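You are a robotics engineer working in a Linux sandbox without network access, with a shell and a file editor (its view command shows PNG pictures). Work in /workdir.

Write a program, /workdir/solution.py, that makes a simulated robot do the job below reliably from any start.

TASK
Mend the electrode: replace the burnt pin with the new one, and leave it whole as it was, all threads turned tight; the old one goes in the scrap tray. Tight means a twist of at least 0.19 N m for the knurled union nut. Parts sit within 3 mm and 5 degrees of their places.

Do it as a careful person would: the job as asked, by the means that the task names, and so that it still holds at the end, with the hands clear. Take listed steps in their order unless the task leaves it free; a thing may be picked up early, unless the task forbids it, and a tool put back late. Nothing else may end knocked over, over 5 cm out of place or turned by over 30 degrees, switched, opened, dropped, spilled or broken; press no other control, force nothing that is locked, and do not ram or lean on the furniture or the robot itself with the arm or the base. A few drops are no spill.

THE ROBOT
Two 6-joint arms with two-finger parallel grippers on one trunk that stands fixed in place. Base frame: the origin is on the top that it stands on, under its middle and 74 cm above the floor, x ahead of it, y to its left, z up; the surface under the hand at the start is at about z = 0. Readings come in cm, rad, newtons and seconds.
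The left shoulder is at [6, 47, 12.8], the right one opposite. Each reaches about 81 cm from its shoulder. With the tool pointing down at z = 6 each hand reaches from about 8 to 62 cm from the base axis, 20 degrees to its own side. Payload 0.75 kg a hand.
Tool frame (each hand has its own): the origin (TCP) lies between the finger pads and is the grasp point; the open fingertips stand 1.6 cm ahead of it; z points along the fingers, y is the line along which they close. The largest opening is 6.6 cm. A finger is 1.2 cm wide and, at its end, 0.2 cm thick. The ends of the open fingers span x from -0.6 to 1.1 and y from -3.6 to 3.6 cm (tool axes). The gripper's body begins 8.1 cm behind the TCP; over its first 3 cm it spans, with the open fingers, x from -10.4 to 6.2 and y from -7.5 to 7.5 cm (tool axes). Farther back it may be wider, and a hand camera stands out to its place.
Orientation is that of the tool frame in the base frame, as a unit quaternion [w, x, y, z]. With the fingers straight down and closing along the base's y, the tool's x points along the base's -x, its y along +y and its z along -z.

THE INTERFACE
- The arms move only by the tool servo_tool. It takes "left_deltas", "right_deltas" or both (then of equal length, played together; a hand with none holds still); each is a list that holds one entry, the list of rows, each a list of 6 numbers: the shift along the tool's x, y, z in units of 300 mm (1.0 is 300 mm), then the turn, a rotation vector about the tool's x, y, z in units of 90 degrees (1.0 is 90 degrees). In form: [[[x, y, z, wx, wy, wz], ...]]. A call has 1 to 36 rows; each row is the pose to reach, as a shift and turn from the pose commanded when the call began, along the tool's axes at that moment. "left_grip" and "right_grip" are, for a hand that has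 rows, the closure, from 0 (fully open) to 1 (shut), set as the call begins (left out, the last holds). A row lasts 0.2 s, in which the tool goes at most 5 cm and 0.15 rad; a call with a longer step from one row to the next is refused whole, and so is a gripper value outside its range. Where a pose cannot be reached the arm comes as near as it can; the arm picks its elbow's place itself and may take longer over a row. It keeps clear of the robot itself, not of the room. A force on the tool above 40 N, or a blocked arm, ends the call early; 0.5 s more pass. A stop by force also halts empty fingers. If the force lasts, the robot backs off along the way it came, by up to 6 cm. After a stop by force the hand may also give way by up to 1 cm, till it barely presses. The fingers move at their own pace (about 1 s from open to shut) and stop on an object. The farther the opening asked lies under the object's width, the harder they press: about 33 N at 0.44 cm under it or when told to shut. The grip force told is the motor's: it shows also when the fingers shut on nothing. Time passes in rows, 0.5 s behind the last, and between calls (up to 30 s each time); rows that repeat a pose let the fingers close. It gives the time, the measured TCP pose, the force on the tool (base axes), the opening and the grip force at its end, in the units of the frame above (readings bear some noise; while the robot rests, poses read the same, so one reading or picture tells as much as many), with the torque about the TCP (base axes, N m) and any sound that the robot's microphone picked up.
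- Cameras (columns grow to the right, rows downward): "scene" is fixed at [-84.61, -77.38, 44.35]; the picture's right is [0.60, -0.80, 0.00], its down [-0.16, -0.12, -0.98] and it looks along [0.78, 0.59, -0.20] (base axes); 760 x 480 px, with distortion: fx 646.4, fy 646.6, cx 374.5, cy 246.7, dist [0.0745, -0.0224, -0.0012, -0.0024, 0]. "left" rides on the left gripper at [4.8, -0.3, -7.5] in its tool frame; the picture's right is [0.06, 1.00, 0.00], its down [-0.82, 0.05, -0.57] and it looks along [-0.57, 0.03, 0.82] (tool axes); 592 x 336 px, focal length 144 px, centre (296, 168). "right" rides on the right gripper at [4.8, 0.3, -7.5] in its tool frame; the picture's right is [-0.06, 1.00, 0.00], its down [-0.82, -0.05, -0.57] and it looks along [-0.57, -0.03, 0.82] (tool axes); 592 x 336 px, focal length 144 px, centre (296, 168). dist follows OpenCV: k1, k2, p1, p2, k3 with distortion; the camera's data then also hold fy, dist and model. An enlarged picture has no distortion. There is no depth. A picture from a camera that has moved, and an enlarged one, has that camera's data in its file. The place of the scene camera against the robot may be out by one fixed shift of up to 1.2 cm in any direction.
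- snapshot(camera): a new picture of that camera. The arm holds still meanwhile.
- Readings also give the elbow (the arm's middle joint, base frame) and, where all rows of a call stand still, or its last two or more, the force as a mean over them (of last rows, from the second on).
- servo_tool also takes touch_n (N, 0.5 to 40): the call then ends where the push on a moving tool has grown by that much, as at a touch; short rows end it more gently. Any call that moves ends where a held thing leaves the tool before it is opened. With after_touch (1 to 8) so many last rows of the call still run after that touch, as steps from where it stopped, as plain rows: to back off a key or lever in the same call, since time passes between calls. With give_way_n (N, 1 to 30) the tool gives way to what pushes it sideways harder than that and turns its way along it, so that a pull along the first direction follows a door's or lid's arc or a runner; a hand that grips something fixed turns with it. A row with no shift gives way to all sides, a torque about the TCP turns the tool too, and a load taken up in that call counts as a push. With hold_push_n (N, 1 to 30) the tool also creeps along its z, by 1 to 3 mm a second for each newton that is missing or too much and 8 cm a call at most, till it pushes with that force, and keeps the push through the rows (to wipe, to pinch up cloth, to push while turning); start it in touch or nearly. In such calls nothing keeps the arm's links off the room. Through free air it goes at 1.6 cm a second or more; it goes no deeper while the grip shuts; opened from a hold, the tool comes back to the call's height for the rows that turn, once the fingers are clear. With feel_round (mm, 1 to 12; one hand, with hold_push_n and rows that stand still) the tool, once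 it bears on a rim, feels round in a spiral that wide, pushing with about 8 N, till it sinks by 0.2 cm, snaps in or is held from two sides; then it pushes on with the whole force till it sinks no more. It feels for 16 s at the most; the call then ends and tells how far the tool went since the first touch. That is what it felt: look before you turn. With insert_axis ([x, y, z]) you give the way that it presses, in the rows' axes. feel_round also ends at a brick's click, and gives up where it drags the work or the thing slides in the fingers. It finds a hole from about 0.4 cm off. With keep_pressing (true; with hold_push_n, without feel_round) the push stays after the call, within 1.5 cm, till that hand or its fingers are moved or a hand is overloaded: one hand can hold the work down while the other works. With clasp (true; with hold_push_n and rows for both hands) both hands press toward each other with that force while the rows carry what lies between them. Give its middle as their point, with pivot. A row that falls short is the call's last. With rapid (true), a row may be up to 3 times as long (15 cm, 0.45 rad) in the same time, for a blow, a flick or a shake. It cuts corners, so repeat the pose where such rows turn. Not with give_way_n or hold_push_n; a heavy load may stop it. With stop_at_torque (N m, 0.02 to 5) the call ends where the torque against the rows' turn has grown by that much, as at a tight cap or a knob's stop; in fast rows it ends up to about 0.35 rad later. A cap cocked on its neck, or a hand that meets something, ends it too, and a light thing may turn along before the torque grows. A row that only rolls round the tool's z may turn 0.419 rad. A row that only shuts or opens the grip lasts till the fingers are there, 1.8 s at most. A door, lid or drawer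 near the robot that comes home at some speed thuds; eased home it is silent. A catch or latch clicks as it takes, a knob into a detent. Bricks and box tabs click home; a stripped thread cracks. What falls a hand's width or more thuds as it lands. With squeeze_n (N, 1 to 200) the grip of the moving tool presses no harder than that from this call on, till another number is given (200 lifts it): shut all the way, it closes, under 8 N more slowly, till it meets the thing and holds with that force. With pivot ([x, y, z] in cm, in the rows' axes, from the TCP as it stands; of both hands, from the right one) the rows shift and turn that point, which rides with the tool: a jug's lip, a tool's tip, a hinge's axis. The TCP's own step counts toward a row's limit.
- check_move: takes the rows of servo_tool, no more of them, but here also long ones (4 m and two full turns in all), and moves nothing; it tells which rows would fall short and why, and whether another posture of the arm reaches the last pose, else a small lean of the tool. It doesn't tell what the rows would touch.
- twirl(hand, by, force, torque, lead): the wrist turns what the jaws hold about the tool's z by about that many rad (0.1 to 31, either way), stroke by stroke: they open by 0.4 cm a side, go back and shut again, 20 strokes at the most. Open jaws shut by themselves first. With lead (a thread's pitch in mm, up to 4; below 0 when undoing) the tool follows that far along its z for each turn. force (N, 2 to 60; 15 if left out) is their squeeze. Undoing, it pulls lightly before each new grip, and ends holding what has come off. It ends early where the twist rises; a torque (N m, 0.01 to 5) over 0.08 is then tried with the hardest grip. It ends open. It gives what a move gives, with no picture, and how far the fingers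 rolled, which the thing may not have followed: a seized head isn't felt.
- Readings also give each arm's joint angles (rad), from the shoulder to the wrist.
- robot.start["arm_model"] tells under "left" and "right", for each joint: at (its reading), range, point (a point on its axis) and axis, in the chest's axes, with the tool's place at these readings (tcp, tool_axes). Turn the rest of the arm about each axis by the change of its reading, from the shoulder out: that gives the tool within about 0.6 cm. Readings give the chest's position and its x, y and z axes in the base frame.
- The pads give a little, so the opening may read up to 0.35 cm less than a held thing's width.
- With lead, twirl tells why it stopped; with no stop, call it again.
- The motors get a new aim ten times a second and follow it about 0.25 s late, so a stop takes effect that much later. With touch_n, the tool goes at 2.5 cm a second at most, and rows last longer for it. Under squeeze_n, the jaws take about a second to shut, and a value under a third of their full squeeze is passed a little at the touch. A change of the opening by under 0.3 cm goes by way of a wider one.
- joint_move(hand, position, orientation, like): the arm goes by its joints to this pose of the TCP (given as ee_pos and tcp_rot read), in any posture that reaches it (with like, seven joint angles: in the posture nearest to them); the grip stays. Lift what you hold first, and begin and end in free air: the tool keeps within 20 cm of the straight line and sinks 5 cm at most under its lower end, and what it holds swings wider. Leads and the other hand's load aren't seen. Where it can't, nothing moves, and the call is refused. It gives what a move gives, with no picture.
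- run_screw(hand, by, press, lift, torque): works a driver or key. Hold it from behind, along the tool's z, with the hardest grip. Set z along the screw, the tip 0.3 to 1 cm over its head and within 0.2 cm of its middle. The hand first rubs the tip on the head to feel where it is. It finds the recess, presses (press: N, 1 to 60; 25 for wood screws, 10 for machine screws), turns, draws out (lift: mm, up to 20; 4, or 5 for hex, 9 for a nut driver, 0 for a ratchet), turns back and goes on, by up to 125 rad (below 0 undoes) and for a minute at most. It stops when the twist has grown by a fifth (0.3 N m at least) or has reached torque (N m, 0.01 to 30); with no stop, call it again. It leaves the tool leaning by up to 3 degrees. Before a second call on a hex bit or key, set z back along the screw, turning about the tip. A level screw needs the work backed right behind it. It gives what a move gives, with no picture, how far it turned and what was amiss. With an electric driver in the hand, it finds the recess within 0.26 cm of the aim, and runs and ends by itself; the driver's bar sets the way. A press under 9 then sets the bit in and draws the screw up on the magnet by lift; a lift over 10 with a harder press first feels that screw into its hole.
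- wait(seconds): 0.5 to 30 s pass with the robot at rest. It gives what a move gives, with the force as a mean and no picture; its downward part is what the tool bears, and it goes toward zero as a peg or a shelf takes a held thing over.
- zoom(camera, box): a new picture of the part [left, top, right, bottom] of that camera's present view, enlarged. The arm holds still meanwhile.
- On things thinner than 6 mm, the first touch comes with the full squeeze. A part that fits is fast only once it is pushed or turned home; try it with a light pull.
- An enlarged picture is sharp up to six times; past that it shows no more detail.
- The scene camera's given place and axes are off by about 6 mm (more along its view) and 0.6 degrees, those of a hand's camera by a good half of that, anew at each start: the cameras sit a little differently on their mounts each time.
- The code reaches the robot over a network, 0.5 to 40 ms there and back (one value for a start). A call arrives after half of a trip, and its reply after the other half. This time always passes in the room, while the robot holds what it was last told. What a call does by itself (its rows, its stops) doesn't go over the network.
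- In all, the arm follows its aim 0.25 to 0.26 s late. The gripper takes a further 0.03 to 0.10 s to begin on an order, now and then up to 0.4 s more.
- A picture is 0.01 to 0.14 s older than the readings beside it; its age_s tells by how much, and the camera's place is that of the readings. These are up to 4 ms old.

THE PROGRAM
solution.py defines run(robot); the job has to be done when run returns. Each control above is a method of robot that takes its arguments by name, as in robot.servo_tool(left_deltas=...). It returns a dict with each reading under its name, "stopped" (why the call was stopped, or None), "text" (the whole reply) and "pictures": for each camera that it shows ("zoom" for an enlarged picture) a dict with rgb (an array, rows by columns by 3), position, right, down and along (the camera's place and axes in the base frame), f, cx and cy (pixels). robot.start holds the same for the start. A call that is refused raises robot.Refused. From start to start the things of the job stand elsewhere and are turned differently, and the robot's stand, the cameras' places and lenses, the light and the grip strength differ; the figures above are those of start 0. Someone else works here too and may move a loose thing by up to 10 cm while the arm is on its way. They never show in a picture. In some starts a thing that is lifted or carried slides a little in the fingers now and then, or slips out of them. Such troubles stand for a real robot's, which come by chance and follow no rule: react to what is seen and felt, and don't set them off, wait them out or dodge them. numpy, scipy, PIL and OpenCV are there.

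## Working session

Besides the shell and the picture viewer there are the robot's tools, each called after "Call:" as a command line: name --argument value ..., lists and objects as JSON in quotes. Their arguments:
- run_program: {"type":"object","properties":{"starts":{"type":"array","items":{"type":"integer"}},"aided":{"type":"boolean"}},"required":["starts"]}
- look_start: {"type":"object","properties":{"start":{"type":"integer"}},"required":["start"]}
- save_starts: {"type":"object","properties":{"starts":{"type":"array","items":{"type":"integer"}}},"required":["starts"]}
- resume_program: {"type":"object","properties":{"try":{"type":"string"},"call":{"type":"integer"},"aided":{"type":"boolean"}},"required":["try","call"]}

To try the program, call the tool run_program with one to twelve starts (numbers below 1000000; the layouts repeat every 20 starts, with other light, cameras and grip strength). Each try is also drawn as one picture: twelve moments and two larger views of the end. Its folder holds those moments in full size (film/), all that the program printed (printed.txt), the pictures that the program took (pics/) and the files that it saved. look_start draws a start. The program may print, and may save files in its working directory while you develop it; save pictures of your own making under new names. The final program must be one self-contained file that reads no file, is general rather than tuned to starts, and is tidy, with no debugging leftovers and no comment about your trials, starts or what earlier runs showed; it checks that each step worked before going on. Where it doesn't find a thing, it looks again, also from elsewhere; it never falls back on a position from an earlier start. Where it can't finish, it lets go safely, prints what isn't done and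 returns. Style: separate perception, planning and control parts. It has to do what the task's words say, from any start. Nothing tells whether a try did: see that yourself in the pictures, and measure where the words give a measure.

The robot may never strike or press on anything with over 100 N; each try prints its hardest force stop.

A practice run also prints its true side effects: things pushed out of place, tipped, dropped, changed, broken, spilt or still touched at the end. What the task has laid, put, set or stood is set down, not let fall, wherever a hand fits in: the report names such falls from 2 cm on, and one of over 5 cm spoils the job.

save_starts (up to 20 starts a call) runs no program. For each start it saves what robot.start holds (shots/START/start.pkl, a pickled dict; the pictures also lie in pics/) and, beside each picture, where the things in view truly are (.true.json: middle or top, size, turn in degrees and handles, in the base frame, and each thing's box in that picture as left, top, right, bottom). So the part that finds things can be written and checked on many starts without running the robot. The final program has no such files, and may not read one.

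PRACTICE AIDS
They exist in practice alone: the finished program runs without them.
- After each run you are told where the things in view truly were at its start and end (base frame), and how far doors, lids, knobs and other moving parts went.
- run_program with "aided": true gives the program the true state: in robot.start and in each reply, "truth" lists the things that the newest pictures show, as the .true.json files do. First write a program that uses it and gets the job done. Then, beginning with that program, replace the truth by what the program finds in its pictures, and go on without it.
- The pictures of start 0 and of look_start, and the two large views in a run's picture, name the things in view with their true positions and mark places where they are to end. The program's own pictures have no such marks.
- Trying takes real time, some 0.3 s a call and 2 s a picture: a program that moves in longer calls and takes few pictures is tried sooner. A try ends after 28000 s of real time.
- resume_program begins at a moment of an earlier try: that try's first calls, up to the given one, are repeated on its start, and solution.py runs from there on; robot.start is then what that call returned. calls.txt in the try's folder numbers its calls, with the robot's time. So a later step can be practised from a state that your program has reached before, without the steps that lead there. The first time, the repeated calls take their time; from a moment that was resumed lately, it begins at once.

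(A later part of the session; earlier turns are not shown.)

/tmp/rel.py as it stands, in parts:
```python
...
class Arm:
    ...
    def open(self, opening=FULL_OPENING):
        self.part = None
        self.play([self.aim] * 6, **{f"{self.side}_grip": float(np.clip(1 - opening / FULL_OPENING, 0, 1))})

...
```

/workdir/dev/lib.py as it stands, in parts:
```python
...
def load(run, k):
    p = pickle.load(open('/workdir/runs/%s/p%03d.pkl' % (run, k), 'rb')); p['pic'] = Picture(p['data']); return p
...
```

```bash
cd /workdir; sed -n 230,460p src/80_job.py; cat src/40_calibration.py
```

```text
            self.arm.glide(T)
        if not self.arm.grasp(part, P, grasp.upright):
            self.arm.glide(shifted(T, high * UP), 0.5)
            raise Trouble(f"the fingers did not get the {part.name}")
        self.arm.glide(shifted(T, 1.5 * UP), 0.5)

    def take_from_table(self, part):
        """Finds a part and picks it up. Tells whether the hand holds it upright."""
        sighting = self.search(part)
        self.eye.map_round(part, sighting.pose)
        grasp = self.plan.grasp(part, sighting, self.failed_grasps)
        self.failed_grasps.append(grasp.T)
        if not grasp.upright and part is not BURNT_PIN:
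            self.find_room(part, inv(grasp.T) @ sighting.pose)
        self.pick_up(part, sighting.pose, grasp)
        self.failed_grasps.pop()
        return grasp.upright

    def fetch(self, part):
        """Takes a part from the table, upright. One that has fallen over is stood up first, a turn at a time."""
        for _ in range(6):
            if self.take_from_table(part):
                return
            self.set_down()
        raise Trouble(f"the {part.name} could not be stood up")

    # The scrap tray

    def find_tray(self):
        """Goes to where the camera sees all of the scrap tray, and notes its middle."""
        heading = self.heading()
        places = [along * direction(heading) + across * direction(heading + 90)
                  for along, across in ((12, 0), (8, 14), (8, -14), (-14, 0))]
        for place in places if self.tray is None else [self.tray] + places:
            for _ in range(3):
                self.go(self.plan.view(place, 33))
                found = tray_place(self.eye.overview())
                debug("tray", place, found)
                if not found:
                    break
                place, whole = found
                if whole:
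                    self.tray = place
                    return
        raise Trouble("the scrap tray was not found")

    def lay_in_tray(self):
        T = self.plan.tray_pose(self.arm.held, self.tray)
        self.go(self.plan.within_reach(shifted(T, (CARRY_HEIGHT - 1 - T[2, 3]) * UP)))
        self.eye.sight_held()
        T = self.plan.tray_pose(self.arm.held, self.tray)
        self.arm.travel(shifted(T, 4 * UP))
        self.arm.settle(shifted(T, 1.4 * UP), 0.3)
        if colour_share(self.eye.picture(), "red", circle(4.0, 0.4, ANY, 60, self.tray)[:, :3]) < 0.9:
            self.arm.travel(shifted(T, 4 * UP))
            raise Trouble("the scrap tray is no longer where it was")
        self.arm.glide(shifted(T, -0.1 * UP))
        self.arm.open(self.arm.width + 2)
        self.places[BURNT_PIN] = self.tray
        self.arm.travel(shifted(T, 5 * UP))

    # Putting parts on the electrode

    def over_axis(self, height):
        return tool_holding(self.arm.held, UP * height, self.heading())

    def sink_to(self, height, enough):
        """Lowers the held part's foot toward a height, feeling round if it is held up. Tells whether it sank enough."""
        for radius in (0.0, 0.2, 0.35, 0.5):
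            if radius:
                self.arm.feel_round(self.over_axis(max(self.arm.foot()[2] - 0.4, height)), radius)
            self.arm.glide(self.over_axis(height), 0.15)
            debug("  foot", self.arm.foot(), "for", height)
            if self.arm.foot()[2] < enough:
                return True
        return False

    def insert(self):
        """Puts the held part on the electrode's axis, as far down as it goes without turning."""
        part = self.arm.part
        free, guided, rest = WAYS_IN[part]
        self.go(self.over_axis(free[0] + 0.5))
        self.eye.sight_held()
        self.arm.settle(self.over_axis(free[0]), 0.15)
        tell(self.link, self.arm)
        for height in free[1:]:  # the hand trails differently on its way down than at rest
            self.arm.glide(self.over_axis(height), 0.15)
            debug("  free", self.arm.foot(), "for", height)
            self.arm.learn_sag(self.over_axis(height), 0.6)
        sunk = all(self.sink_to(height, height + 0.3 + 0.2 * (part is not NUT)) for height in guided)
        sunk = sunk and self.sink_to(rest - 0.4, rest + 0.3)
        if not sunk and (part is NUT or self.arm.foot()[2] > rest + 1.2):
            self.arm.glide(self.over_axis(free[0] + 0.5))
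            raise Trouble(f"the {part.name} does not go into its place")
        self.on_electrode[part] = rest

    def let_go(self):
        """Eases the press, opens the fingers and lifts them clear."""
        T, part = self.arm.pose(), self.arm.part
        self.arm.glide(T)
        self.arm.open(part.width + 2.6)
        self.arm.glide(shifted(T, 4.5 * UP), 0.5)

    def look_at_electrode(self, part):
        """The height of a part's foot on the electrode, or None if it does not show there."""
        self.arm.open()
        self.go(self.plan.hover(AXIS, 15, back=2.5))
        self.eye.sight_welder(welder_outline)
        return self.eye.sight_seated(part)

    def check_seat(self, part):
        """Looks whether a part sits as low on the electrode as it should."""
        height = self.look_at_electrode(part)
        if height is None:
            raise Trouble(f"the {part.name} does not show on the electrode")
        if height > part.seat + (0.6 if part is NEW_PIN else 0.28):
            self.on_electrode[part] = height
            raise Trouble(f"the {part.name} sits {height - part.seat:.1f} cm too high")

    def screw_on_nut(self):
        """Runs the held nut down its thread and tightens it."""
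        last, first = STROKE
        turn, turned, twists, slips = 0.0, 0.0, [0.0], 0
        while turned < THREAD_DEGREES + 1000:
            level = self.on_electrode[NUT] = max(THREAD_START - PITCH * turned / 360, NUT.seat)
            if not self.arm.part:
                self.arm.roll(first - turn)
                turn = first
                if not self.grasp_nut(level, turn):
                    raise Trouble("the fingers did not get the union nut")
            step = min(1.5 if max(twists[-12:]) > SNUG else 45 if turned < THREAD_DEGREES - 200 else 10, turn - last)
            aim = level - (0.25 if turned < 720 else 0.05)
            self.turn_nut((aim, aim), (turn, turn - step))
            turn, turned, twist = turn - step, turned + step, self.arm.twist(3 if self.arm.twist() > SNUG else 1)
            twists.append(twist)
            slipped = norm(apply(self.arm.pose(), PAD_MIDDLE)[:2]) > 0.45 and twist > SNUG
            debug("screw", turned, "twist", twist, "lag", (self.arm.joints() - self.arm.aim)[5] * 1e3, apply(self.arm.pose(), PAD_MIDDLE), self.arm.opening())
            slips += slipped
            done = twist > TIGHT or (slips > 1 and twist > TIGHT_AT_SLIP)
            if done or slipped or turn <= last:
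                self.arm.glide(self.arm.pose())
                self.arm.open()
            if done:
                self.arm.glide(shifted(self.arm.pose(), 5 * UP), 0.5)
                if turned < THREAD_DEGREES - 400:
                    raise Trouble("the union nut binds before it is down")
                print(f"The union nut is tight: the wrist read {twist:.2f} N m.")
                return
        self.arm.open()
        raise Trouble("the union nut does not take its thread")

    # The steps

    def clear_electrode_of(self, part):
        """Takes a part into the hand if it sits on the electrode."""
        if part in self.on_electrode:
            self.unscrew_nut() if part is NUT else self.take_off(part)

    def put_aside(self, part):
        self.clear_electrode_of(part)
        if self.arm.part:
            self.set_down()
        self.search(part)

    def tray_is_filled(self):
        self.find_tray()
        contents = tray_contents(self.eye.picture(self.tray, 20))
        debug("contents", contents)
        return contents > 1.5

    def scrap_burnt_pin(self):
        if self.tray_is_filled() and BURNT_PIN in self.places and not self.arm.part:
            return
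        self.clear_electrode_of(BURNT_PIN)
        if not self.arm.part:
            self.take_from_table(BURNT_PIN)
        self.lay_in_tray()
        if not self.tray_is_filled():
            raise Trouble("the burnt pin does not show in the scrap tray")

    def fit(self, part):
        """Puts a part on the electrode. If a try has failed, the next begins from the table again."""
        self.clear_electrode_of(part)
        if self.arm.part:
            self.set_down()
        self.fetch(part)
        self.insert()
        self.screw_on_nut() if part is NUT else self.let_go()
        self.check_seat(part)

    def look_after(self, loss):
        """Finds out whether a part that has been lost sits on the electrode."""
        height = self.look_at_electrode(loss.part)
        self.on_electrode.pop(loss.part, None)
        self.places[loss.part] = loss.place
        if height is not None:
            self.on_electrode[loss.part] = height

    def attempt(self, step, *arguments):
        """Does a step, beginning it anew from what is then found if something goes wrong. Tells whether it worked."""
        loss = None
        for _ in range(8):
            try:
                if self.arm.part in self.on_electrode:
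                    self.arm.open()
                if loss:
                    self.look_after(loss)
                    loss = None
                step(*arguments)
                return True
            except Trouble as trouble:
                print(f"Trouble: {trouble}.")
                debug("TROUBLE", trouble, self.link.readings['time'])
                loss = trouble if isinstance(trouble, Lost) else loss
        return False

    def withdraw(self):
        """Sets down what the hand still holds, and takes the hand well clear."""
        if self.arm.part:
            self.set_down()
        self.go(self.plan.within_reach(pose(np.r_[self.arm.pose()[:2, 3], SAFE_HEIGHT], self.arm.pose()[:3, :3])))


# --------------------------------------------------------------------------------------------------
# Perception: where a hand truly is
# --------------------------------------------------------------------------------------------------

class Calibration:
    """Maps an arm's readings to the bench frame: the base frame, moved to the table under the electrode.

    The unknowns are the six joints' offsets, the camera's seat on its mount, and the welder's place
    and turn. Every sight of the welder or of the hand's own fingers refines them.
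    """

    SPREAD = np.r_[0.012, 0.012, 0.012, 0.05, 0.05, 0.06, [0.3] * 3, [0.004] * 3, 3.0, 3.0, 0.4, 0.15]
    JITTER = np.r_[[0.025] * 3, [0.001] * 3]

    def __init__(self, kinematics, mount):
        self.kinematics = kinematics
        self.mounts = [mount]
        self.guess = np.zeros(16)
        self.state = np.zeros(16)
        self.sights = []

    def start_from(self, place, heading):
        self.guess[12:] = (place[0], place[1], 0.0, np.radians(heading))
        self.sights = [sight for sight in self.sights if sight[0] is None]
        self.state = self.guess.copy()
        self.solve()

    def bench(self, state=None):
        """The bench frame in the base frame."""
        return pose((self.state if state is None else state)[12:15])

    def trunk(self):
        """The place of the robot's trunk in the bench frame."""
        return inv(self.bench())[:3, 3]

    def welder(self, state=None):
        """The welder's pose in the bench frame."""
        return pose(R=rotation(UP * (self.state if state is None else state)[15]))

    def correction(self, q, state=None):
        """Takes a pose that is read at the joint angles q to the true pose in the bench frame."""
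        state = self.state if state is None else state
        return inv(self.bench(state)) @ self.kinematics.forward(q + state[:6]) @ inv(self.kinematics.forward(q))

    def mount(self, state=None):
        """The camera in the tool's frame."""
        state = self.state if state is None else state
        first = self.mounts[0]
        mean = np.mean([untwist(inv(first) @ mount) for mount in self.mounts], axis=0)
        return first @ twist(mean) @ twist(state[6:12])

    def camera(self, q, reported, state=None):
        state = self.state if state is None else state
        return self.correction(q, state) @ reported @ twist(state[6:12])

    def joints_for(self, T):
        """The joint readings at which the tool truly has the pose T, or None."""
        q = self.kinematics.inverse(self.bench() @ T)
        return None if q is None else q - self.state[:6]

    def add_sight(self, fit, q=None, reported=None):
        """Takes in a fit of the welder, or (with no joint angles) a fit of the fingers."""
        lever = np.eye(6)
        lever[:3, 3:] = np.cross(np.eye(3), inv(fit.T)[:3, 3] * 0.5).T
        jitter = lever @ np.diag(self.JITTER ** 2) @ lever.T
        information = fit.information @ inv(np.eye(6) + jitter @ fit.information)
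        values, vectors = np.linalg.eigh((information + information.T) / 2)
        self.sights.append((q, reported, inv(fit.T), (vectors * np.sqrt(np.maximum(values, 0))).T))
        self.solve()

    def misses(self, state):
        tool, welder = inv(self.mount(state)), self.welder(state)
        return [root @ untwist(measured @ (tool if q is None else inv(self.camera(q, reported, state)) @ welder))
                for q, reported, measured, root in self.sights]

    def solve(self):
        for _ in range(3 if self.sights else 0):
            misses = np.array(self.misses(self.state))
            weight = np.repeat(1 / (1 + (misses ** 2).sum(1) / 60), 6)
            J = np.array([np.ravel(self.misses(self.state + step)) - misses.ravel()
                          for step in np.eye(16) * 1e-5]).T / 1e-5
            prior = self.SPREAD ** -2
            self.state -= np.linalg.solve(J.T @ (J * weight[:, None]) + np.diag(prior),
                                          J.T @ (weight * misses.ravel()) + prior * (self.state - self.guess))
```

```bash
cd /workdir; cat src/20_edges.py src/30_models.py src/32_parts.py; cat dev/v5.py; cat dev/lib.py; cat dev/dbg.py
```

```text
# --------------------------------------------------------------------------------------------------
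# Perception: pictures, and fitting outlines to their edges
# --------------------------------------------------------------------------------------------------

# What the inside of an outline has more of than its outside: brightness, redness, yellowness.
BRIGHT, DARK, RED, GREY, YELLOW, ANY = (1, 0, 0), (-1, 0, 0), (0, 1, 0), (0, -1, 0), (0, 0, 1), (0, 0, 0)


class Picture:
    """A picture with its pinhole data. Reported is the camera's pose as the robot gives it; camera is
    its true pose in the bench frame, and table the tones of the bare table, once these are known."""

    def __init__(self, data):
        self.rgb = np.asarray(data["rgb"])[..., :3]
        self.height, self.width = self.rgb.shape[:2]
        self.f, self.centre = float(data["f"]), np.array([data["cx"], data["cy"]]) - 0.5
        u, _, v = np.linalg.svd(np.array([data["right"], data["down"], data["along"]], float).T)
        self.reported = pose(data["position"], u @ v)
        log = np.log(cv2.GaussianBlur(self.rgb.astype(np.float32), (0, 0), 0.8) + 12)
        self.tones = np.dstack([log.mean(2), 2 * (log[..., 0] - log[..., 1]), log[..., 1] - log[..., 2]])
        self.masked = np.zeros((self.height, self.width), np.uint8)
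        self.camera, self.table = self.reported, None

    def project(self, points):
        """Pixels of points given in the camera's frame."""
        return points[..., :2] / np.maximum(points[..., 2:], 0.1) * self.f + self.centre

    def rays(self, pixels):
        flat = (np.asarray(pixels, float) - self.centre) / self.f
        return np.concatenate([flat, np.ones_like(flat[..., :1])], -1)

    def on_level(self, pixels, height):
        """Where the pixels' rays meet a level plane."""
        rays = self.rays(pixels) @ self.camera[:3, :3].T
        return self.camera[:3, 3] + rays * (height - self.camera[2, 3]) / np.minimum(rays[..., 2:], -1e-3)

    def pixels_of(self, points):
        """Pixels of points given in the bench frame."""
        return self.project(apply(inv(self.camera), points))

    def sample(self, pixels, image=None):
        grid = np.asarray(pixels, np.float32)
        return cv2.remap(self.tones if image is None else image, grid[..., 0], grid[..., 1],
                         cv2.INTER_LINEAR, borderMode=cv2.BORDER_REPLICATE)

    def shows(self, pixels):
        x, y = np.round(np.clip(pixels, -9, 9999)).astype(int).T
        inside = (x > 2) & (x < self.width - 3) & (y > 2) & (y < self.height - 3)
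        inside[inside] = self.masked[y[inside], x[inside]] == 0
        return inside

    def mask(self, points, margin=4):
        """Keeps the fits off whatever these points (camera frame) enclose."""
        hull = cv2.convexHull(np.round(self.project(points)).astype(np.int32))
        cv2.fillConvexPoly(self.masked, hull, 1)
        cv2.polylines(self.masked, [hull], True, 1, 2 * margin)


# An outline is an array of rows: point, tangent, outward direction, contrast (three numbers each).

def segment(a, b, outward, contrast, count):
    a, b = np.array(a, float), np.array(b, float)
    points = a + np.linspace(0.08, 0.92, count)[:, None] * (b - a)
    return np.c_[points, np.tile(np.r_[unit(b - a), outward, contrast], (count, 1))]


def circle(radius, z, contrast, count=40, centre=(0, 0)):
    angle = (np.arange(count) + 0.5) * 2 * np.pi / count
    x, y, zero = np.cos(angle), np.sin(angle), np.zeros(count)
    return np.c_[radius * x + centre[0], radius * y + centre[1], zero + z, -y, x, zero, x, y, zero,
                 np.tile(contrast, (count, 1))]


def behind_cylinders(points, eye, cylinders):
    """Which points the upright cylinders (radius, foot, top) round the z axis hide from the eye."""
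    hidden, way = np.zeros(len(points), bool), eye - points
    rise = np.where(np.abs(way[:, 2]) < 1e-6, 1e-6, way[:, 2])
    nearest = -(points[:, :2] * way[:, :2]).sum(1) / ((way[:, :2] ** 2).sum(1) + 1e-9)
    for radius, foot, top in cylinders:
        first, last = np.sort(np.clip((np.array([[foot], [top]]) - points[:, 2]) / rise, 0, 1), axis=0)
        closest = points[:, :2] + np.clip(nearest, first, last)[:, None] * way[:, :2]
        hidden |= (norm(closest, axis=1) < radius) & (last - first > 1e-4)
    return hidden


def behind_box(points, eye, low, high):
    way = eye - points + 1e-9
    a, b = (np.array(low) - points) / way, (np.array(high) - points) / way
    return np.maximum(np.minimum(a, b).max(1), 1e-4) < np.maximum(a, b).min(1)


def project_outline(picture, T, outline):
    """Pixels and outward normals of an outline whose frame has the pose T in the camera's."""
    pixels, ahead, out = (picture.project(apply(T, outline[:, :3] + 0.01 * step))
                          for step in (0, outline[:, 3:6], outline[:, 6:9]))
    tangent = ahead - pixels
    normal = np.c_[-tangent[:, 1], tangent[:, 0]] / (norm(tangent, axis=1)[:, None] + 1e-12)
    return pixels, normal * np.where((normal * (out - pixels)).sum(1) < 0, -1, 1)[:, None]


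def find_edges(picture, pixels, normals, contrast, reach):
    """The clearest edge of the right contrast within reach along each normal, and where there is one."""
    steps = np.arange(-reach - 2.0, reach + 3.0)
    across = pixels[:, None] + steps[None, :, None] * normals[:, None]
    tangent = np.c_[normals[:, 1], -normals[:, 0]][:, None]
    profile = sum(picture.sample(across + k * tangent) for k in (-1.5, 0, 1.5)) / 3
    slope = (profile[:, :-2] - profile[:, 2:]) / 2
    signed = np.abs(contrast).sum(1)[:, None] > 0
    strength = np.where(signed, (slope * contrast[:, None]).sum(2), norm(slope, axis=2))
    before, middle, after, steps = strength[:, :-2], strength[:, 1:-1], strength[:, 2:], steps[2:-2]
    merit = np.minimum(middle, 0.12) * np.exp(-0.5 * (steps / (0.7 * reach)) ** 2)
    merit[(middle < before) | (middle <= after) | (middle < 0.015)] = 0
    best = (np.arange(len(pixels)), merit.argmax(1))
    bend = np.minimum(before[best] - 2 * middle[best] + after[best], -1e-6)
    offset = steps[best[1]] + np.clip(0.5 * (before[best] - after[best]) / bend, -0.5, 0.5)
    return pixels + offset[:, None] * normals, merit[best] > 0


def visible_outline(picture, T, model):
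    outline = model(inv(T)[:3, 3])
    pixels, normals = project_outline(picture, T, outline)
    shown = picture.shows(pixels)
    return outline[shown], pixels[shown], normals[shown]


def slide_outline(picture, T, model, reach, variants=(np.eye(4),), clip=0.03):
    """Coarse search: turns the view of a model, in its variants, to where its outline meets most edges."""
    tones = cv2.GaussianBlur(picture.tones, (0, 0), 1.5) * np.float32(1 / 8)
    slopes = [np.pad(cv2.Sobel(tones, -1, dx, 1 - dx) * (picture.masked == 0)[..., None],
                     ((reach, reach), (reach, reach), (0, 0))) for dx in (1, 0)]
    best = (-np.inf, T)
    for variant in variants:
        outline, pixels, normals = visible_outline(picture, T @ variant, model)
        score = np.zeros((reach + 1, reach + 1))
        for (x, y), normal, contrast in zip(np.round(pixels).astype(int), normals, outline[:, 9:]):
            window = np.s_[y:y + 2 * reach + 1:2, x:x + 2 * reach + 1:2]
            slope = slopes[0][window] * normal[0] + slopes[1][window] * normal[1]
            score += np.clip(-slope @ contrast if contrast.any() else norm(slope, axis=2) - 0.01, -clip, clip)
        if len(outline) and score.max() > best[0]:
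            row, column = np.unravel_index(score.argmax(), score.shape)
            middle = pixels.mean(0)
            turn = turn_onto(picture.rays(middle), picture.rays(middle + 2 * np.array([column, row]) - reach))
            best = (score.max(), pose(R=turn) @ T @ variant)
    return best[1]


@dataclass
class Fit:
    """A model's pose in the camera's frame, how well the edges fix it, and the share of them found."""
    T: np.ndarray
    information: np.ndarray
    share: float
    count: int


def fit_outline(picture, T, model, spread, reaches=(10, 6, 4, 3), expected=None):
    """Fits a model's pose to the edges. It stays near the expected pose within the spread (cm, rad)."""
    expected = T if expected is None else expected
    prior, information, share, count = np.diag(np.asarray(spread, float) ** -2), np.zeros((6, 6)), 0.0, 0
    for reach in reaches:
        outline, pixels, normals = visible_outline(picture, T, model)
        if len(outline) < 8:
            return Fit(T, np.zeros((6, 6)), 0.0, 0)
        edges, found = find_edges(picture, pixels, normals, outline[:, 9:], reach)
        points, edges, normals = outline[found, :3], edges[found], normals[found]
        for _ in range(4):
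            seen = apply(T, points)
            miss = ((picture.project(seen) - edges) * normals).sum(1)
            pull = np.c_[normals, -(normals * seen[:, :2]).sum(1) / seen[:, 2]] * (picture.f / seen[:, 2:])
            pull = pull @ T[:3, :3]
            J = np.c_[pull, np.cross(points, pull)]
            weight = 1 / (1 + (miss / (0.25 * reach)) ** 2)
            information = J.T @ (J * weight[:, None])
            gradient = J.T @ (weight * miss) + prior @ untwist(inv(expected) @ T)
            T = T @ twist(-np.linalg.solve(information + prior, gradient))
        count = int((np.abs(miss) < np.maximum(1.0, 0.06 * picture.f / seen[:, 2])).sum())
        share = count / len(outline)
    return Fit(T, information, share, count)


# --------------------------------------------------------------------------------------------------
# Perception: what the things look like
# --------------------------------------------------------------------------------------------------

def finger_outline(opening):
    """Both fingertips in the tool's frame."""
    rows = []
    for side in (-1, 1):
        near, far = (np.array([x, side * (opening / 2 - 0.02), 1.6]) for x in (0.86, -0.145))
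        outer = near + (0, side * 0.16, 0)
        rows += [segment(near, far, (0, -side, 0), DARK, 10),
                 segment(far, far + (-0.72, side * 0.21, -2), (0, -side, 0), DARK, 12),
                 segment(outer, outer + (0.37, side * 0.94, -2), (1, 0, 0), DARK, 12)]
    return np.vstack(rows)


def finger_hulls(opening):
    """For each finger, points in the tool's frame that enclose it."""
    shape = np.array([[0.9, -0.05, 1.65], [-0.2, -0.05, 1.65], [0.9, 0.25, 1.65], [1.7, 2.6, -3.0],
                      [-1.9, 0.3, -3.0], [1.7, 9.0, -3.0], [-3.0, 0.3, -7.0], [0.0, 9.0, -7.0]])
    return [(shape + (0, opening / 2, 0)) * (1, side, 1) for side in (-1, 1)]


def top_outline(half, top, bevel, eye, contrast, count, near_sides):
    """The upper edges of a box with bevelled edges; those of the sides that face the eye only on request."""
    rows = [np.zeros((0, 12))]
    for axis in (0, 1):
        for side in (-1, 1):
            outward, along = side * np.eye(3)[axis], np.eye(3)[1 - axis] * (half[1 - axis] - bevel)
            middle = outward * (half[axis] - bevel) + (0, 0, top - bevel)
            if near_sides or side * eye[axis] < half[axis]:
                rim = unit(np.cross(along, eye - middle))
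                middle = middle + bevel * (rim * np.sign(rim @ outward) if side * eye[axis] < half[axis] else outward)
                rows.append(segment(middle - along, middle + along, outward, contrast, count))
    return np.vstack(rows)


def welder_outline(eye):
    plate = top_outline((4.2, 7.5), 1.0, 0.17, eye, BRIGHT, 24, True)
    block = top_outline((2.16, 4.45), 3.98, 0.07, eye, RED, 24, False)
    washers = np.vstack([circle(0.642, 4.07, GREY, 16, (0, y)) for y in (-3.19, 3.19)])
    way = eye - washers[:, :3]
    rows = np.vstack([plate, block, washers[(washers[:, 6:9] * way).sum(1) > -0.35 * way[:, 2]]])
    points = rows[:, :3]
    hidden = behind_cylinders(points, eye, [(1.6, 4, 7), (2.25, 6.7, 9.3), (1.3, 8, 9.7), (0.7, 9, 11.2)])
    hidden |= behind_box(points, eye, (-2.05, -4.35, 1.1), (2.05, 4.35, 3.9))
    hidden |= behind_box(points, eye, (-1.5, -7.2, 1.8), (1.5, -4.6, 3.1))
    return rows[~hidden]


def assembled_outline(eye):
    nut, head = circle(2.044, 8.64, ANY), circle(1.198, 9.62, ANY, 32)
    rows = np.vstack([nut[nut[:, 6:9] @ eye < 0], head])
    return np.vstack([welder_outline(eye), rows[~behind_cylinders(rows[:, :3], eye, [(1.15, 8, 9.6), (0.7, 9, 11.2)])]])


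class Part:
    """A turned part. Its frame has the origin in the middle of its foot, and z along its axis.

    The profile runs from the inside of the foot outward and up. The faces are the profile's lines whose
    rims stand out against their darker neighbours, and a groove is a dark ring between two heights.
    Rests tells the tilts at which the part can lie, each with the point of the axis to take it by.
    Upright, it is held with the tool's origin at grip above the foot, and the fingers then read the
    width. Seat is the height of its foot in the welder.
    """

    CELL = 0.02

    def __init__(self, name, colour, contrast, profile, faces, rests, grip, width, seat, groove=()):
        self.name, self.colour, self.contrast, self.faces, self.groove = name, colour, contrast, faces, groove
        self.rests, self.grip, self.width, self.seat = rests, grip, width, seat
        self.profile = np.array(profile, float)
        self.radius, self.height = self.profile.max(0)
        section = np.zeros((int(self.height / self.CELL) + 9, int(self.radius / self.CELL) + 9), np.uint8)
        cv2.fillPoly(section, [np.round(self.profile / self.CELL + (0, 4)).astype(np.int32)], 1)
        self.section = cv2.erode(section, np.ones((5, 5), np.uint8))

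    def at_rest(self, middle, tilt, heading):
        """Its pose when it lies on the table with its middle over a place."""
        R = rotation(UP * np.radians(heading)) @ rotation((0, np.radians(tilt), 0))
        foot = np.asarray(middle, float) - R[:, 2] * self.height / 2
        foot[2] = self.depth(R[:, 2])
        return pose(foot, R)

    def middle(self, P):
        return apply(P, UP * self.height / 2)

    def depth(self, axis):
        """How far the part reaches below the middle of its foot when its axis has that direction."""
        return (self.profile @ (norm(axis[:2]), -axis[2])).max()

    def diameter(self, height):
        return 2 * self.CELL * (np.flatnonzero(self.section[int(height / self.CELL) + 4]).max() + 2)

    def hull(self):
        return np.vstack([circle(self.radius + 0.1, z, ANY, 12)[:, :3] for z in (-0.6, self.height)])

    def silhouette(self, picture, P):
        rims = [circle(radius, z, ANY, 20)[:, :3] for radius, z in self.profile[1:-1]]
        pixels = np.round(np.clip(picture.pixels_of(apply(P, rims)), -2000, 2000) * 4).astype(np.int32)
        image = np.zeros_like(picture.masked)
        for pair in zip(pixels, pixels[1:]):
            cv2.fillConvexPoly(image, cv2.convexHull(np.vstack(pair)), 1, cv2.LINE_8, 2)
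        return (image > 0) & (picture.masked == 0)

    def hides(self, points, eye):
        way = (eye - points) / norm(eye - points, axis=1)[:, None]
        march = points[:, None] + np.arange(0.1, 6.0, 0.1)[None, :, None] * way[:, None]
        rows = np.clip(np.round(march[..., 2] / self.CELL).astype(int) + 4, 0, len(self.section) - 1)
        columns = np.minimum((norm(march[..., :2], axis=2) / self.CELL).astype(int), self.section.shape[1] - 1)
        return self.section[rows, columns].any(1)

    def outline(self, eye):
        lines = np.roll(self.profile, -1, 0) - self.profile
        normals = np.c_[lines[:, 1], -lines[:, 0]] / norm(lines, axis=1)[:, None]
        rows = []
        for k, (radius, z) in enumerate(self.profile):
            if radius > 0 and lines[k - 1] @ normals[k] > 0:
                rim = circle(radius, z, self.contrast, int(16 + 16 * radius))
                before, after = (rim[:, 6:9] * n[0] + UP * n[1] for n in (normals[k - 1], normals[k]))
                facing = [((eye - rim[:, :3]) * n).sum(1) > 0 for n in (before, after)]
                rim[:, 6:9] = before + after
                rows.append(rim[facing[0] != facing[1]])
                if k in self.faces or k - 1 in self.faces:
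                    rim[:, 6:] = np.c_[before if k in self.faces else after, np.tile(BRIGHT, (len(rim), 1))]
                    rows.append(rim[facing[0] & facing[1]])
            if normals[k, 0] > 0.5 and lines[k, 1] > 0.25:
                cosine = (radius - normals[k, 1] * (eye[2] - z) / normals[k, 0]) / (norm(eye[:2]) + 1e-9)
                for side in (-1, 1) if abs(cosine) < 1 else ():
                    out = direction(heading_of(eye) + side * np.degrees(np.arccos(cosine)))
                    ends = [out * r + UP * height for r, height in (self.profile[k], self.profile[k] + lines[k])]
                    rows.append(segment(*ends, out, self.contrast, int(2 + 5 * lines[k, 1])))
        for z, side in zip(self.groove, (-1, 1)):
            rim = circle(self.radius, z, DARK, 60)
            way = eye - rim[:, :3]
            rim, square_on = np.c_[rim[:, :6], np.tile(np.r_[side * UP, DARK], (60, 1))], (rim[:, 6:9] * way).sum(1)
            rows.append(rim[square_on > 0.6 * norm(way, axis=1)])
        rows = np.vstack(rows)
        return rows[~self.hides(rows[:, :3], eye)]


NUT_PROFILE = [(1.55, 0), (2.01, 0), (2.1, 0.1), (2.1, 1.92), (1.29, 1.95), (1.29, 1.3), (1.55, 1.3)]
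HEAD_PROFILE = [(0.55, 0), (0.72, 0), (0.8, 0.08), (0.8, 0.5), (1.5, 0.5), (1.5, 0.93), (1.2, 1), (1.2, 2.62),
                (1.13, 2.7), (0.58, 2.7)]
PIN_PROFILE = [(0, 0), (0.76, 0), (0.82, 0.06), (0.82, 1.45), (0.5, 1.6), (0.5, 4.85), (0.4, 5.3), (0.17, 5.75),
               (0, 5.75)]

NUT = Part("union nut", "brass", (0.1, 0, 1), NUT_PROFILE, (0, 3), {0: 1.1, 90: 1.1, 180: 0.9},
           grip=1.9, width=4.03, seat=6.7, groove=(1.29, 1.43))
HEAD = Part("electrode head", "copper", (0.1, 0.7, 0.5), HEAD_PROFILE, (8,), {0: 2.0, 36: 2.0, 100: 2.2, 180: 0.75},
            grip=3.0, width=2.22, seat=7.0)
NEW_PIN = Part("new pin", "cream", (0.7, 0, 1.5), PIN_PROFILE, (7,), {0: 3.4, 95: 2.8}, grip=4.4, width=0.87, seat=5.5)
BURNT_PIN = Part("burnt pin", "brown", ANY, PIN_PROFILE, (), {0: 3.4, 95: 2.8}, grip=4.6, width=0.87, seat=5.5)
exec(open('/workdir/dev/lib.py').read())
import re,os,time
res=[]
for d in sorted(glob.glob('/workdir/runs/0[12]9_*')+glob.glob('/workdir/runs/02[0-7]_*')+glob.glob('/workdir/runs/03*')):
    if not os.path.exists(d+'/out.txt'): continue
    t=open(d+'/out.txt').read()
    for m in re.finditer(r'pic (\d+) call \d+\nfingers ([\d.]+) \[(.*)\]',t):
        run=d.split('/')[-1]; p=load(run,int(m.group(1))); e=inv(p['mount'])
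        fit,c=fitted_fingers(p['pic'],e,p['opening']); x=untwist(inv(e)@fit.T); old=np.array([float(v) for v in m.group(3).split()])
        res.append((c,fit.share,run,int(m.group(1)),x,old,float(m.group(2)),fit.T))
res.sort(key=lambda r:r[0]); print(len(res), np.percentile([r[0] for r in res],[5,25,50,75]))
ims=[]
for k,r in enumerate(res):
    if k<8 or norm(r[4][:3]-r[5][:3])>0.08:
        print(r[2],r[3],'c %.2f share %.2f'%r[:2],r[4][:3],np.degrees(r[4][3:]).round(1),'old',r[6],r[5][:3])
        p=load(r[2],r[3]); ims.append(draw(p['pic'],p['pic'].project(apply(r[7],finger_outline(p['opening'])[:,:3])),s=0.72))
save(ims[:12],cols=3); print(np.std([r[4][:3] for r in res],0), np.abs([r[4][:3] for r in res]).max(0))
import glob, pickle, sys
for _f in sorted(glob.glob('/workdir/src/*.py')): exec(compile(open(_f).read(), _f, 'exec'))
np.set_printoptions(precision=3, suppress=True, linewidth=200)
def debug(*a): pass
def load(run, k):
    p = pickle.load(open('/workdir/runs/%s/p%03d.pkl' % (run, k), 'rb')); p['pic'] = Picture(p['data']); return p
def draw(pic, pts, colour=(0,255,0), im=None, s=2):
    im = cv2.resize(pic.rgb, None, fx=s, fy=s, interpolation=cv2.INTER_CUBIC) if im is None else im
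    for x, y in pts:
        if abs(x) < 1e4 and abs(y) < 1e4: cv2.circle(im, (int((x+.5)*s*8), int((y+.5)*s*8)), 8, colour, -1, cv2.LINE_AA, 3)
    return im
def save(ims, path='/tmp/m1.png', cols=2):
    h = max(i.shape[0] for i in ims); w = max(i.shape[1] for i in ims)
    M = np.zeros((h*((len(ims)+cols-1)//cols), w*cols, 3), np.uint8)
    for k, i in enumerate(ims): M[k//cols*h:k//cols*h+i.shape[0], k%cols*w:k%cols*w+i.shape[1]] = i
    cv2.imwrite(path, M[..., ::-1])
def tr(p,n):
    for t in p['truth'] or []:
        if t['name']==n and 'centre' in t: return np.array(t['centre'])
def ready(run,k,table=None):
    p=load(run,k); pic=p['pic']; pic.camera=p['camera']; pic.table=p.get('table') if table is None else table
    for h in finger_hulls(p['opening']): pic.mask(apply(inv(p['mount']),h),2)
    return p,pic

import pickle
np.set_printoptions(precision=2, suppress=True, linewidth=200)
_out = open('out.txt', 'w')
_pics = []
def debug(*a):
    print(*[round(float(x), 3) if isinstance(x, (float, np.floating)) else x for x in a], file=_out, flush=True)
def keep(arm, data, picture):
    _pics.append(dict(data=data, side=arm.side, camera=picture.camera, tool=arm.pose(), opening=arm.opening(), mount=arm.calibration.mount(), joints=arm.joints(), table=picture.table, part=arm.part and arm.part.name, held=arm.held,
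                      truth=arm.link.readings.get('truth'), bench=arm.calibration.bench(), call=_n[0]))
    debug('  pic', len(_pics) - 1, 'call', _n[0])
    pickle.dump(_pics[-1], open('p%03d.pkl' % (len(_pics) - 1), 'wb')); _pics[-1] = None
_n = [0]
_call = Link.call
def _logged(self, name, **k):
    r = _call(self, name, **k); _n[0] += 1
    std = ('stops so far', 'time', 'left_', 'right_', 'chest ', 'right joints', 'left joints')
    extra = [l for l in r['text'].split('\n') if not l.startswith(std)]
    if name not in ('zoom', 'snapshot') and (extra or r['stopped']):
        debug('   [%d %s]' % (_n[0], name), r['stopped'], '|', ' / '.join(extra)[:600])
    return r
Link.call = _logged
def truth(link, name):
    for t in link.readings.get('truth') or []:
        if t['name'] == name and 'centre' in t: return t
def state(a, tag=''):
    T = a.pose(); debug(tag, 't', a.link.readings['time'], 'p', T[:3, 3], 'z', T[:3, 2] * 57.3, 'roll', a.joints()[5], 'F', a.reading('wrist_force'), a.reading('torque'), 'w', a.opening(), a.reading('finger_force'))
_TN={'union nut':'knurled union nut'}
def tell(link, arm):
    t = arm.part and truth(link, _TN.get(arm.part.name, arm.part.name))
    if t:
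        c = np.array(t['centre']) - np.round(arm.calibration.bench()[:3, 3] * (1, 1, 0) / 5 - (0.6, 0, 0)) * 5 - (3, 0, 0)
        debug('   truth', t['centre'], 'tilt', t['tilt'], 'true-believed', c - arm.part.middle(arm.pose() @ arm.held))
import io
class _P(pickle.Pickler):
    def persistent_id(self, o):
        if isinstance(o, type) and globals().get(o.__name__) is o and o.__module__ == Link.__module__: return o.__name__
        if o is _robot[0]: return '@robot'
        for n in ('NUT','HEAD','NEW_PIN','BURNT_PIN'):
            if o is globals()[n]: return n
        if callable(o) and getattr(o, '__module__', None) == Link.__module__ and hasattr(o, '__code__'): return o.__name__
    def reducer_override(self, o):
        if type(o).__module__ == Link.__module__ and not isinstance(o, type) and not callable(o): return (object.__new__, (type(o),), o.__dict__)
        return NotImplemented
class _U(pickle.Unpickler):
    def persistent_load(self, n): return _robot[0] if n == '@robot' else globals()[n]
_robot = [object()]
def checkpoint(link, obj, tag=''):
    _robot[0] = link.robot
    _P(open('ck%d.pkl' % _n[0], 'wb')).dump((_n[0], obj)); debug('CHECKPOINT', _n[0], tag)
def restore(robot, path):
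    _robot[0] = robot
    _n[0], obj = _U(open('/workdir/runs/' + path + '.pkl', 'rb')).load()
    return obj
def scene_zoom(link, P, half=56):
    d=_scene[0]; q=np.array([d['right'],d['down'],d['along']])@(np.array(P)-d['position']); u=q[:2]/q[2]*d['f']+[d['cx'],d['cy']]
    link.call('zoom',camera='scene',box=[int(u[0]-half),int(u[1]-half*.63),int(u[0]+half),int(u[1]+half*.63)])
_scene = [None]
```

```bash
cd /workdir; ls runs/029_start205 runs/029_start205/film; cat runs/029_start205/printed.txt | cut -c1-260; tail -80 runs/029_start205/calls.txt | cut -c1-200; ls runs/029_start205/pics | tail -20
```

```text
runs/029_start205:
calls.txt
film
film.png
pics
printed.txt
solution.py

runs/029_start205/film:
00_0s.png
01_25s.png
02_69s.png
03_105s.png
04_142s.png
05_205s.png
06_266s.png
07_370s.png
08_459s.png
09_571s.png
10_783s.png
11_830s.png
Trouble: the electrode head slipped out of the fingers.
Trouble: the union nut slipped out of the fingers.
Trouble: the right arm was stopped: stopped in row 3 (right hand): the force on the tool passed its limit at 60 N (the readings are from after the stop); the commanded pose is now the measured one.
Trouble: the right arm was stopped: stopped in row 4 (right hand): the force on the tool passed its limit at 52 N (the readings are from after the stop); the commanded pose is now the measured one.
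Trouble: the right arm was stopped: stopped in row 4 (right hand): the force on the tool passed its limit at 45 N (the readings are from after the stop); the commanded pose is now the measured one.
Trouble: the right arm was stopped: stopped in row 4 (right hand): the force on the tool passed its limit at 46 N (the readings are from after the stop); the commanded pose is now the measured one.
Trouble: the right arm was stopped: stopped in row 4 (right hand): the force on the tool passed its limit at 46 N (the readings are from after the stop); the commanded pose is now the measured one.
Trouble: the right arm was stopped: stopped in row 4 (right hand): the force on the tool passed its limit at 46 N (the readings are from after the stop); the commanded pose is now the measured one.
Trouble: the right arm was stopped: stopped in row 4 (right hand): the force on the tool passed its limit at 40 N (the readings are from after the stop); the commanded pose is now the measured one.
Trouble: the right arm was stopped: stopped in row 4 (right hand): the force on the tool passed its limit at 46 N (the readings are from after the stop); the commanded pose is now the measured one.
Trouble: the right arm was stopped: stopped in row 4 (right hand): the force on the tool passed its limit at 50 N (the readings are from after the stop); the commanded pose is now the measured one.
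Trouble: the right arm was stopped: stopped in row 4 (right hand): the force on the tool passed its limit at 52 N (the readings are from after the stop); the commanded pose is now the measured one.
Trouble: the right arm was stopped: stopped in row 4 (right hand): the force on the tool passed its limit at 58 N (the readings are from after the stop); the commanded pose is now the measured one.
Trouble: the right arm was stopped: stopped in row 4 (right hand): the force on the tool passed its limit at 45 N (the readings are from after the stop); the commanded pose is now the measured one.
Trouble: the right arm was stopped: stopped in row 4 (right hand): the force on the tool passed its limit at 50 N (the readings are from after the stop); the commanded pose is now the measured one.
Trouble: the right arm was stopped: stopped in row 4 (right hand): the force on the tool passed its limit at 47 N (the readings are from after the stop); the commanded pose is now the measured one.
Trouble: the right arm was stopped: stopped in row 4 (right hand): the force on the tool passed its limit at 58 N (the readings are from after the stop); the commanded pose is now the measured one.
Not done: tightening the union nut, taking the hand clear.
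358 738.1 s servo_tool
359 740.3 s servo_tool
360 742.8 s servo_tool
361 749.6 s servo_tool
362 756.4 s servo_tool
363 758.9 s servo_tool
364 758.9 s snapshot
365 759.0 s zoom
366 760.2 s servo_tool
367 762.2 s wait
368 763.8 s servo_tool
369 763.8 s snapshot
370 763.8 s zoom
371 765.3 s servo_tool
372 767.3 s wait
373 768.6 s servo_tool
374 768.6 s snapshot
375 768.7 s zoom
376 770.1 s servo_tool
377 772.1 s wait
378 773.4 s servo_tool
379 773.4 s snapshot
380 773.5 s zoom
381 774.9 s servo_tool
382 777.0 s wait
383 778.3 s servo_tool
384 778.3 s snapshot
385 778.3 s zoom
386 779.8 s servo_tool
387 781.8 s wait
388 783.1 s servo_tool
389 783.1 s snapshot
390 783.2 s zoom
391 784.6 s servo_tool
392 786.6 s wait
393 787.9 s servo_tool
394 787.9 s snapshot
395 788.0 s zoom
396 789.4 s servo_tool
397 791.4 s wait
398 792.7 s servo_tool
399 792.7 s snapshot
400 792.8 s zoom
401 794.2 s servo_tool
402 796.2 s wait
403 797.6 s servo_tool
404 797.6 s snapshot
405 797.6 s zoom
406 799.1 s servo_tool
407 801.1 s wait
408 802.5 s servo_tool
409 802.5 s snapshot
410 802.5 s zoom
411 804.0 s servo_tool
412 806.0 s wait
413 807.3 s servo_tool
414 807.3 s snapshot
415 807.4 s zoom
416 808.9 s servo_tool
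417 810.9 s wait
418 812.2 s servo_tool
419 812.2 s snapshot
420 812.3 s zoom
421 813.7 s servo_tool
422 815.8 s wait
423 817.1 s servo_tool
424 817.1 s snapshot
425 817.1 s zoom
426 818.6 s servo_tool
427 820.6 s wait
428 821.9 s servo_tool
429 821.9 s snapshot
430 822.0 s zoom
431 823.4 s servo_tool
432 825.4 s wait
433 826.8 s servo_tool
434 826.8 s snapshot
435 826.9 s zoom
436 828.4 s servo_tool
437 830.4 s wait
462_right.json
462_right.png
463_zoom.json
463_zoom.png
467_right.json
467_right.png
468_zoom.json
468_zoom.png
472_right.json
472_right.png
473_zoom.json
473_zoom.png
477_right.json
477_right.png
478_zoom.json
478_zoom.png
483_right.json
483_right.png
484_zoom.json
484_zoom.png
```

```bash
cd /workdir; ls runs/029_start205/pics | grep png | sed -n '95,150p' | tr '\n' ' '; python3 - <<'E'
import cv2, numpy as np
a=cv2.imread('/workdir/runs/029_start205/film/11_830s.png'); print(a.shape)
E
```

```text
432_zoom.png 437_right.png 438_zoom.png 442_right.png 443_zoom.png 447_right.png 448_zoom.png 452_right.png 453_zoom.png 457_right.png 458_zoom.png 462_right.png 463_zoom.png 467_right.png 468_zoom.png 472_right.png 473_zoom.png 477_right.png 478_zoom.png 483_right.png 484_zoom.png (400, 640, 3)
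```

View /workdir/runs/029_start205/film/11_830s.png

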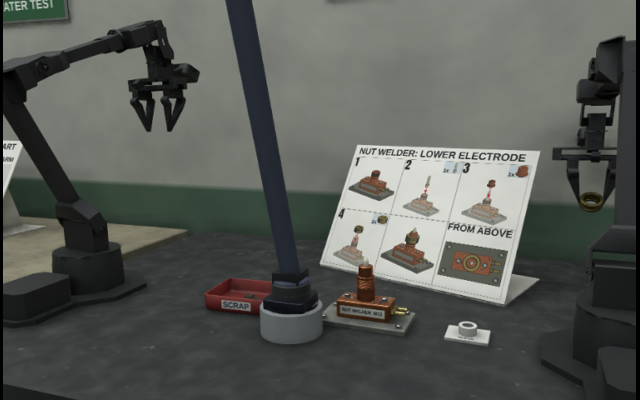

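```bash
cd /workdir; ls runs/029_start205/pics | grep png | sed -n '60,96p' | tr '\n' ' '; python3 - <<'E'
import cv2, numpy as np, json, glob
ims=[]
for n in ('364_right','369_right','374_right','483_right'):
    d=json.load(open('/workdir/runs/029_start205/pics/%s.json'%n)); print(n,d)
    ims.append(cv2.imread('/workdir/runs/029_start205/pics/%s.png'%n))
cv2.imwrite('/tmp/m1.png',np.vstack([np.hstack(ims[:2]),np.hstack(ims[2:])]))
E
cat shots/*/pics/000_scene.true.json | head -c 1500; ls shots
```

```text
314_right.png 316_zoom.png 317_right.png 321_zoom.png 323_zoom.png 329_zoom.png 347_zoom.png 348_zoom.png 351_right.png 353_zoom.png 354_right.png 359_zoom.png 365_zoom.png 374_zoom.png 375_zoom.png 378_right.png 380_zoom.png 381_right.png 383_right.png 385_right.png 387_right.png 389_right.png 392_right.png 394_right.png 399_zoom.png 402_zoom.png 411_right.png 412_zoom.png 416_right.png 417_zoom.png 421_right.png 422_zoom.png 426_right.png 427_zoom.png 431_right.png 432_zoom.png 437_right.png {"time_s": 0.0, "things": [{"name": "new pin", "centre": [18.1, -18.8, 2.9], "size": [1.6, 1.6, 5.7], "yaw": -79.0, "tilt": 0, "foot_top_z": [0.0, 5.7], "box": [441, 318, 449, 347]}, {"name": "electrode head", "centre": [8.0, -10.0, 8.4], "size": [3.0, 2.9, 2.7], "yaw": -90.0, "tilt": 0, "foot_top_z": [7.0, 9.7], "box": [370, 301, 383, 310]}, {"name": "knurled union nut", "centre": [8.0, -10.0, 7.7], "size": [4.2, 4.2, 1.9], "yaw": -90.0, "tilt": 0, "foot_top_z": [6.7, 8.6], "box": [365, 305, 388, 321]}, {"name": "burnt pin", "centre": [8.0, -10.0, 8.4], "size": [1.6, 1.6, 5.7], "yaw": -90.0, "tilt": 0, "foot_top_z": [5.5, 11.2], "box": [374, 295, 379, 304]}, {"name": "pin stand", "centre": [7.5, -26.5, 1.0], "size": [6.4, 5.0, 2.0], "yaw": -90.0, "tilt": 0, "foot_top_z": [0.0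, 2.0], "box": [429, 359, 475, 382]}, {"name": "leaflet", "centre": [33.1, -1.5, 13.3], "size": [42.0, 19.3, 26.5], "yaw": -91.0, "tilt": 0, "foot_top_z": [0.0, 26.5], "box": [316, 186, 516, 342]}]}{"time_s": 0.0, "things": [{"name": "new pin", "centre": [22.1, -18.8, 2.9], "size": [1.6, 1.6, 5.7], "yaw": 74.0, "tilt": 0, "foot_top_z": [0.0, 5.7], "box": [418, 267, 425, 301]}, {"name": "electrode head", "centre": [13.0, -5.0, 8.4], "size": [3.0, 2.9, 2.7], "yaw": -90.0, "tilt": 0, "foot_top_z": [7.0, 9.7], "box": [397, 275, 414, 288]}, {"name": "knurled union nut", "centre": [13.0, -5.0, 7.7], "size": [4.2, 4.2, 1.9], "yaw": -90.0, "tilt": 0, "foot_top_z": [6.7, 8.6], "box": [390, 281, 421, 303]}, {"name0
1
10
11
12
13
14
15
16
17
18
19
2
3
4
5
6
7
8
9Traceback (most recent call last):
  File "<stdin>", line 4, in <module>
FileNotFoundError: [Errno 2] No such file or directory: '/workdir/runs/029_start205/pics/364_right.json'
```

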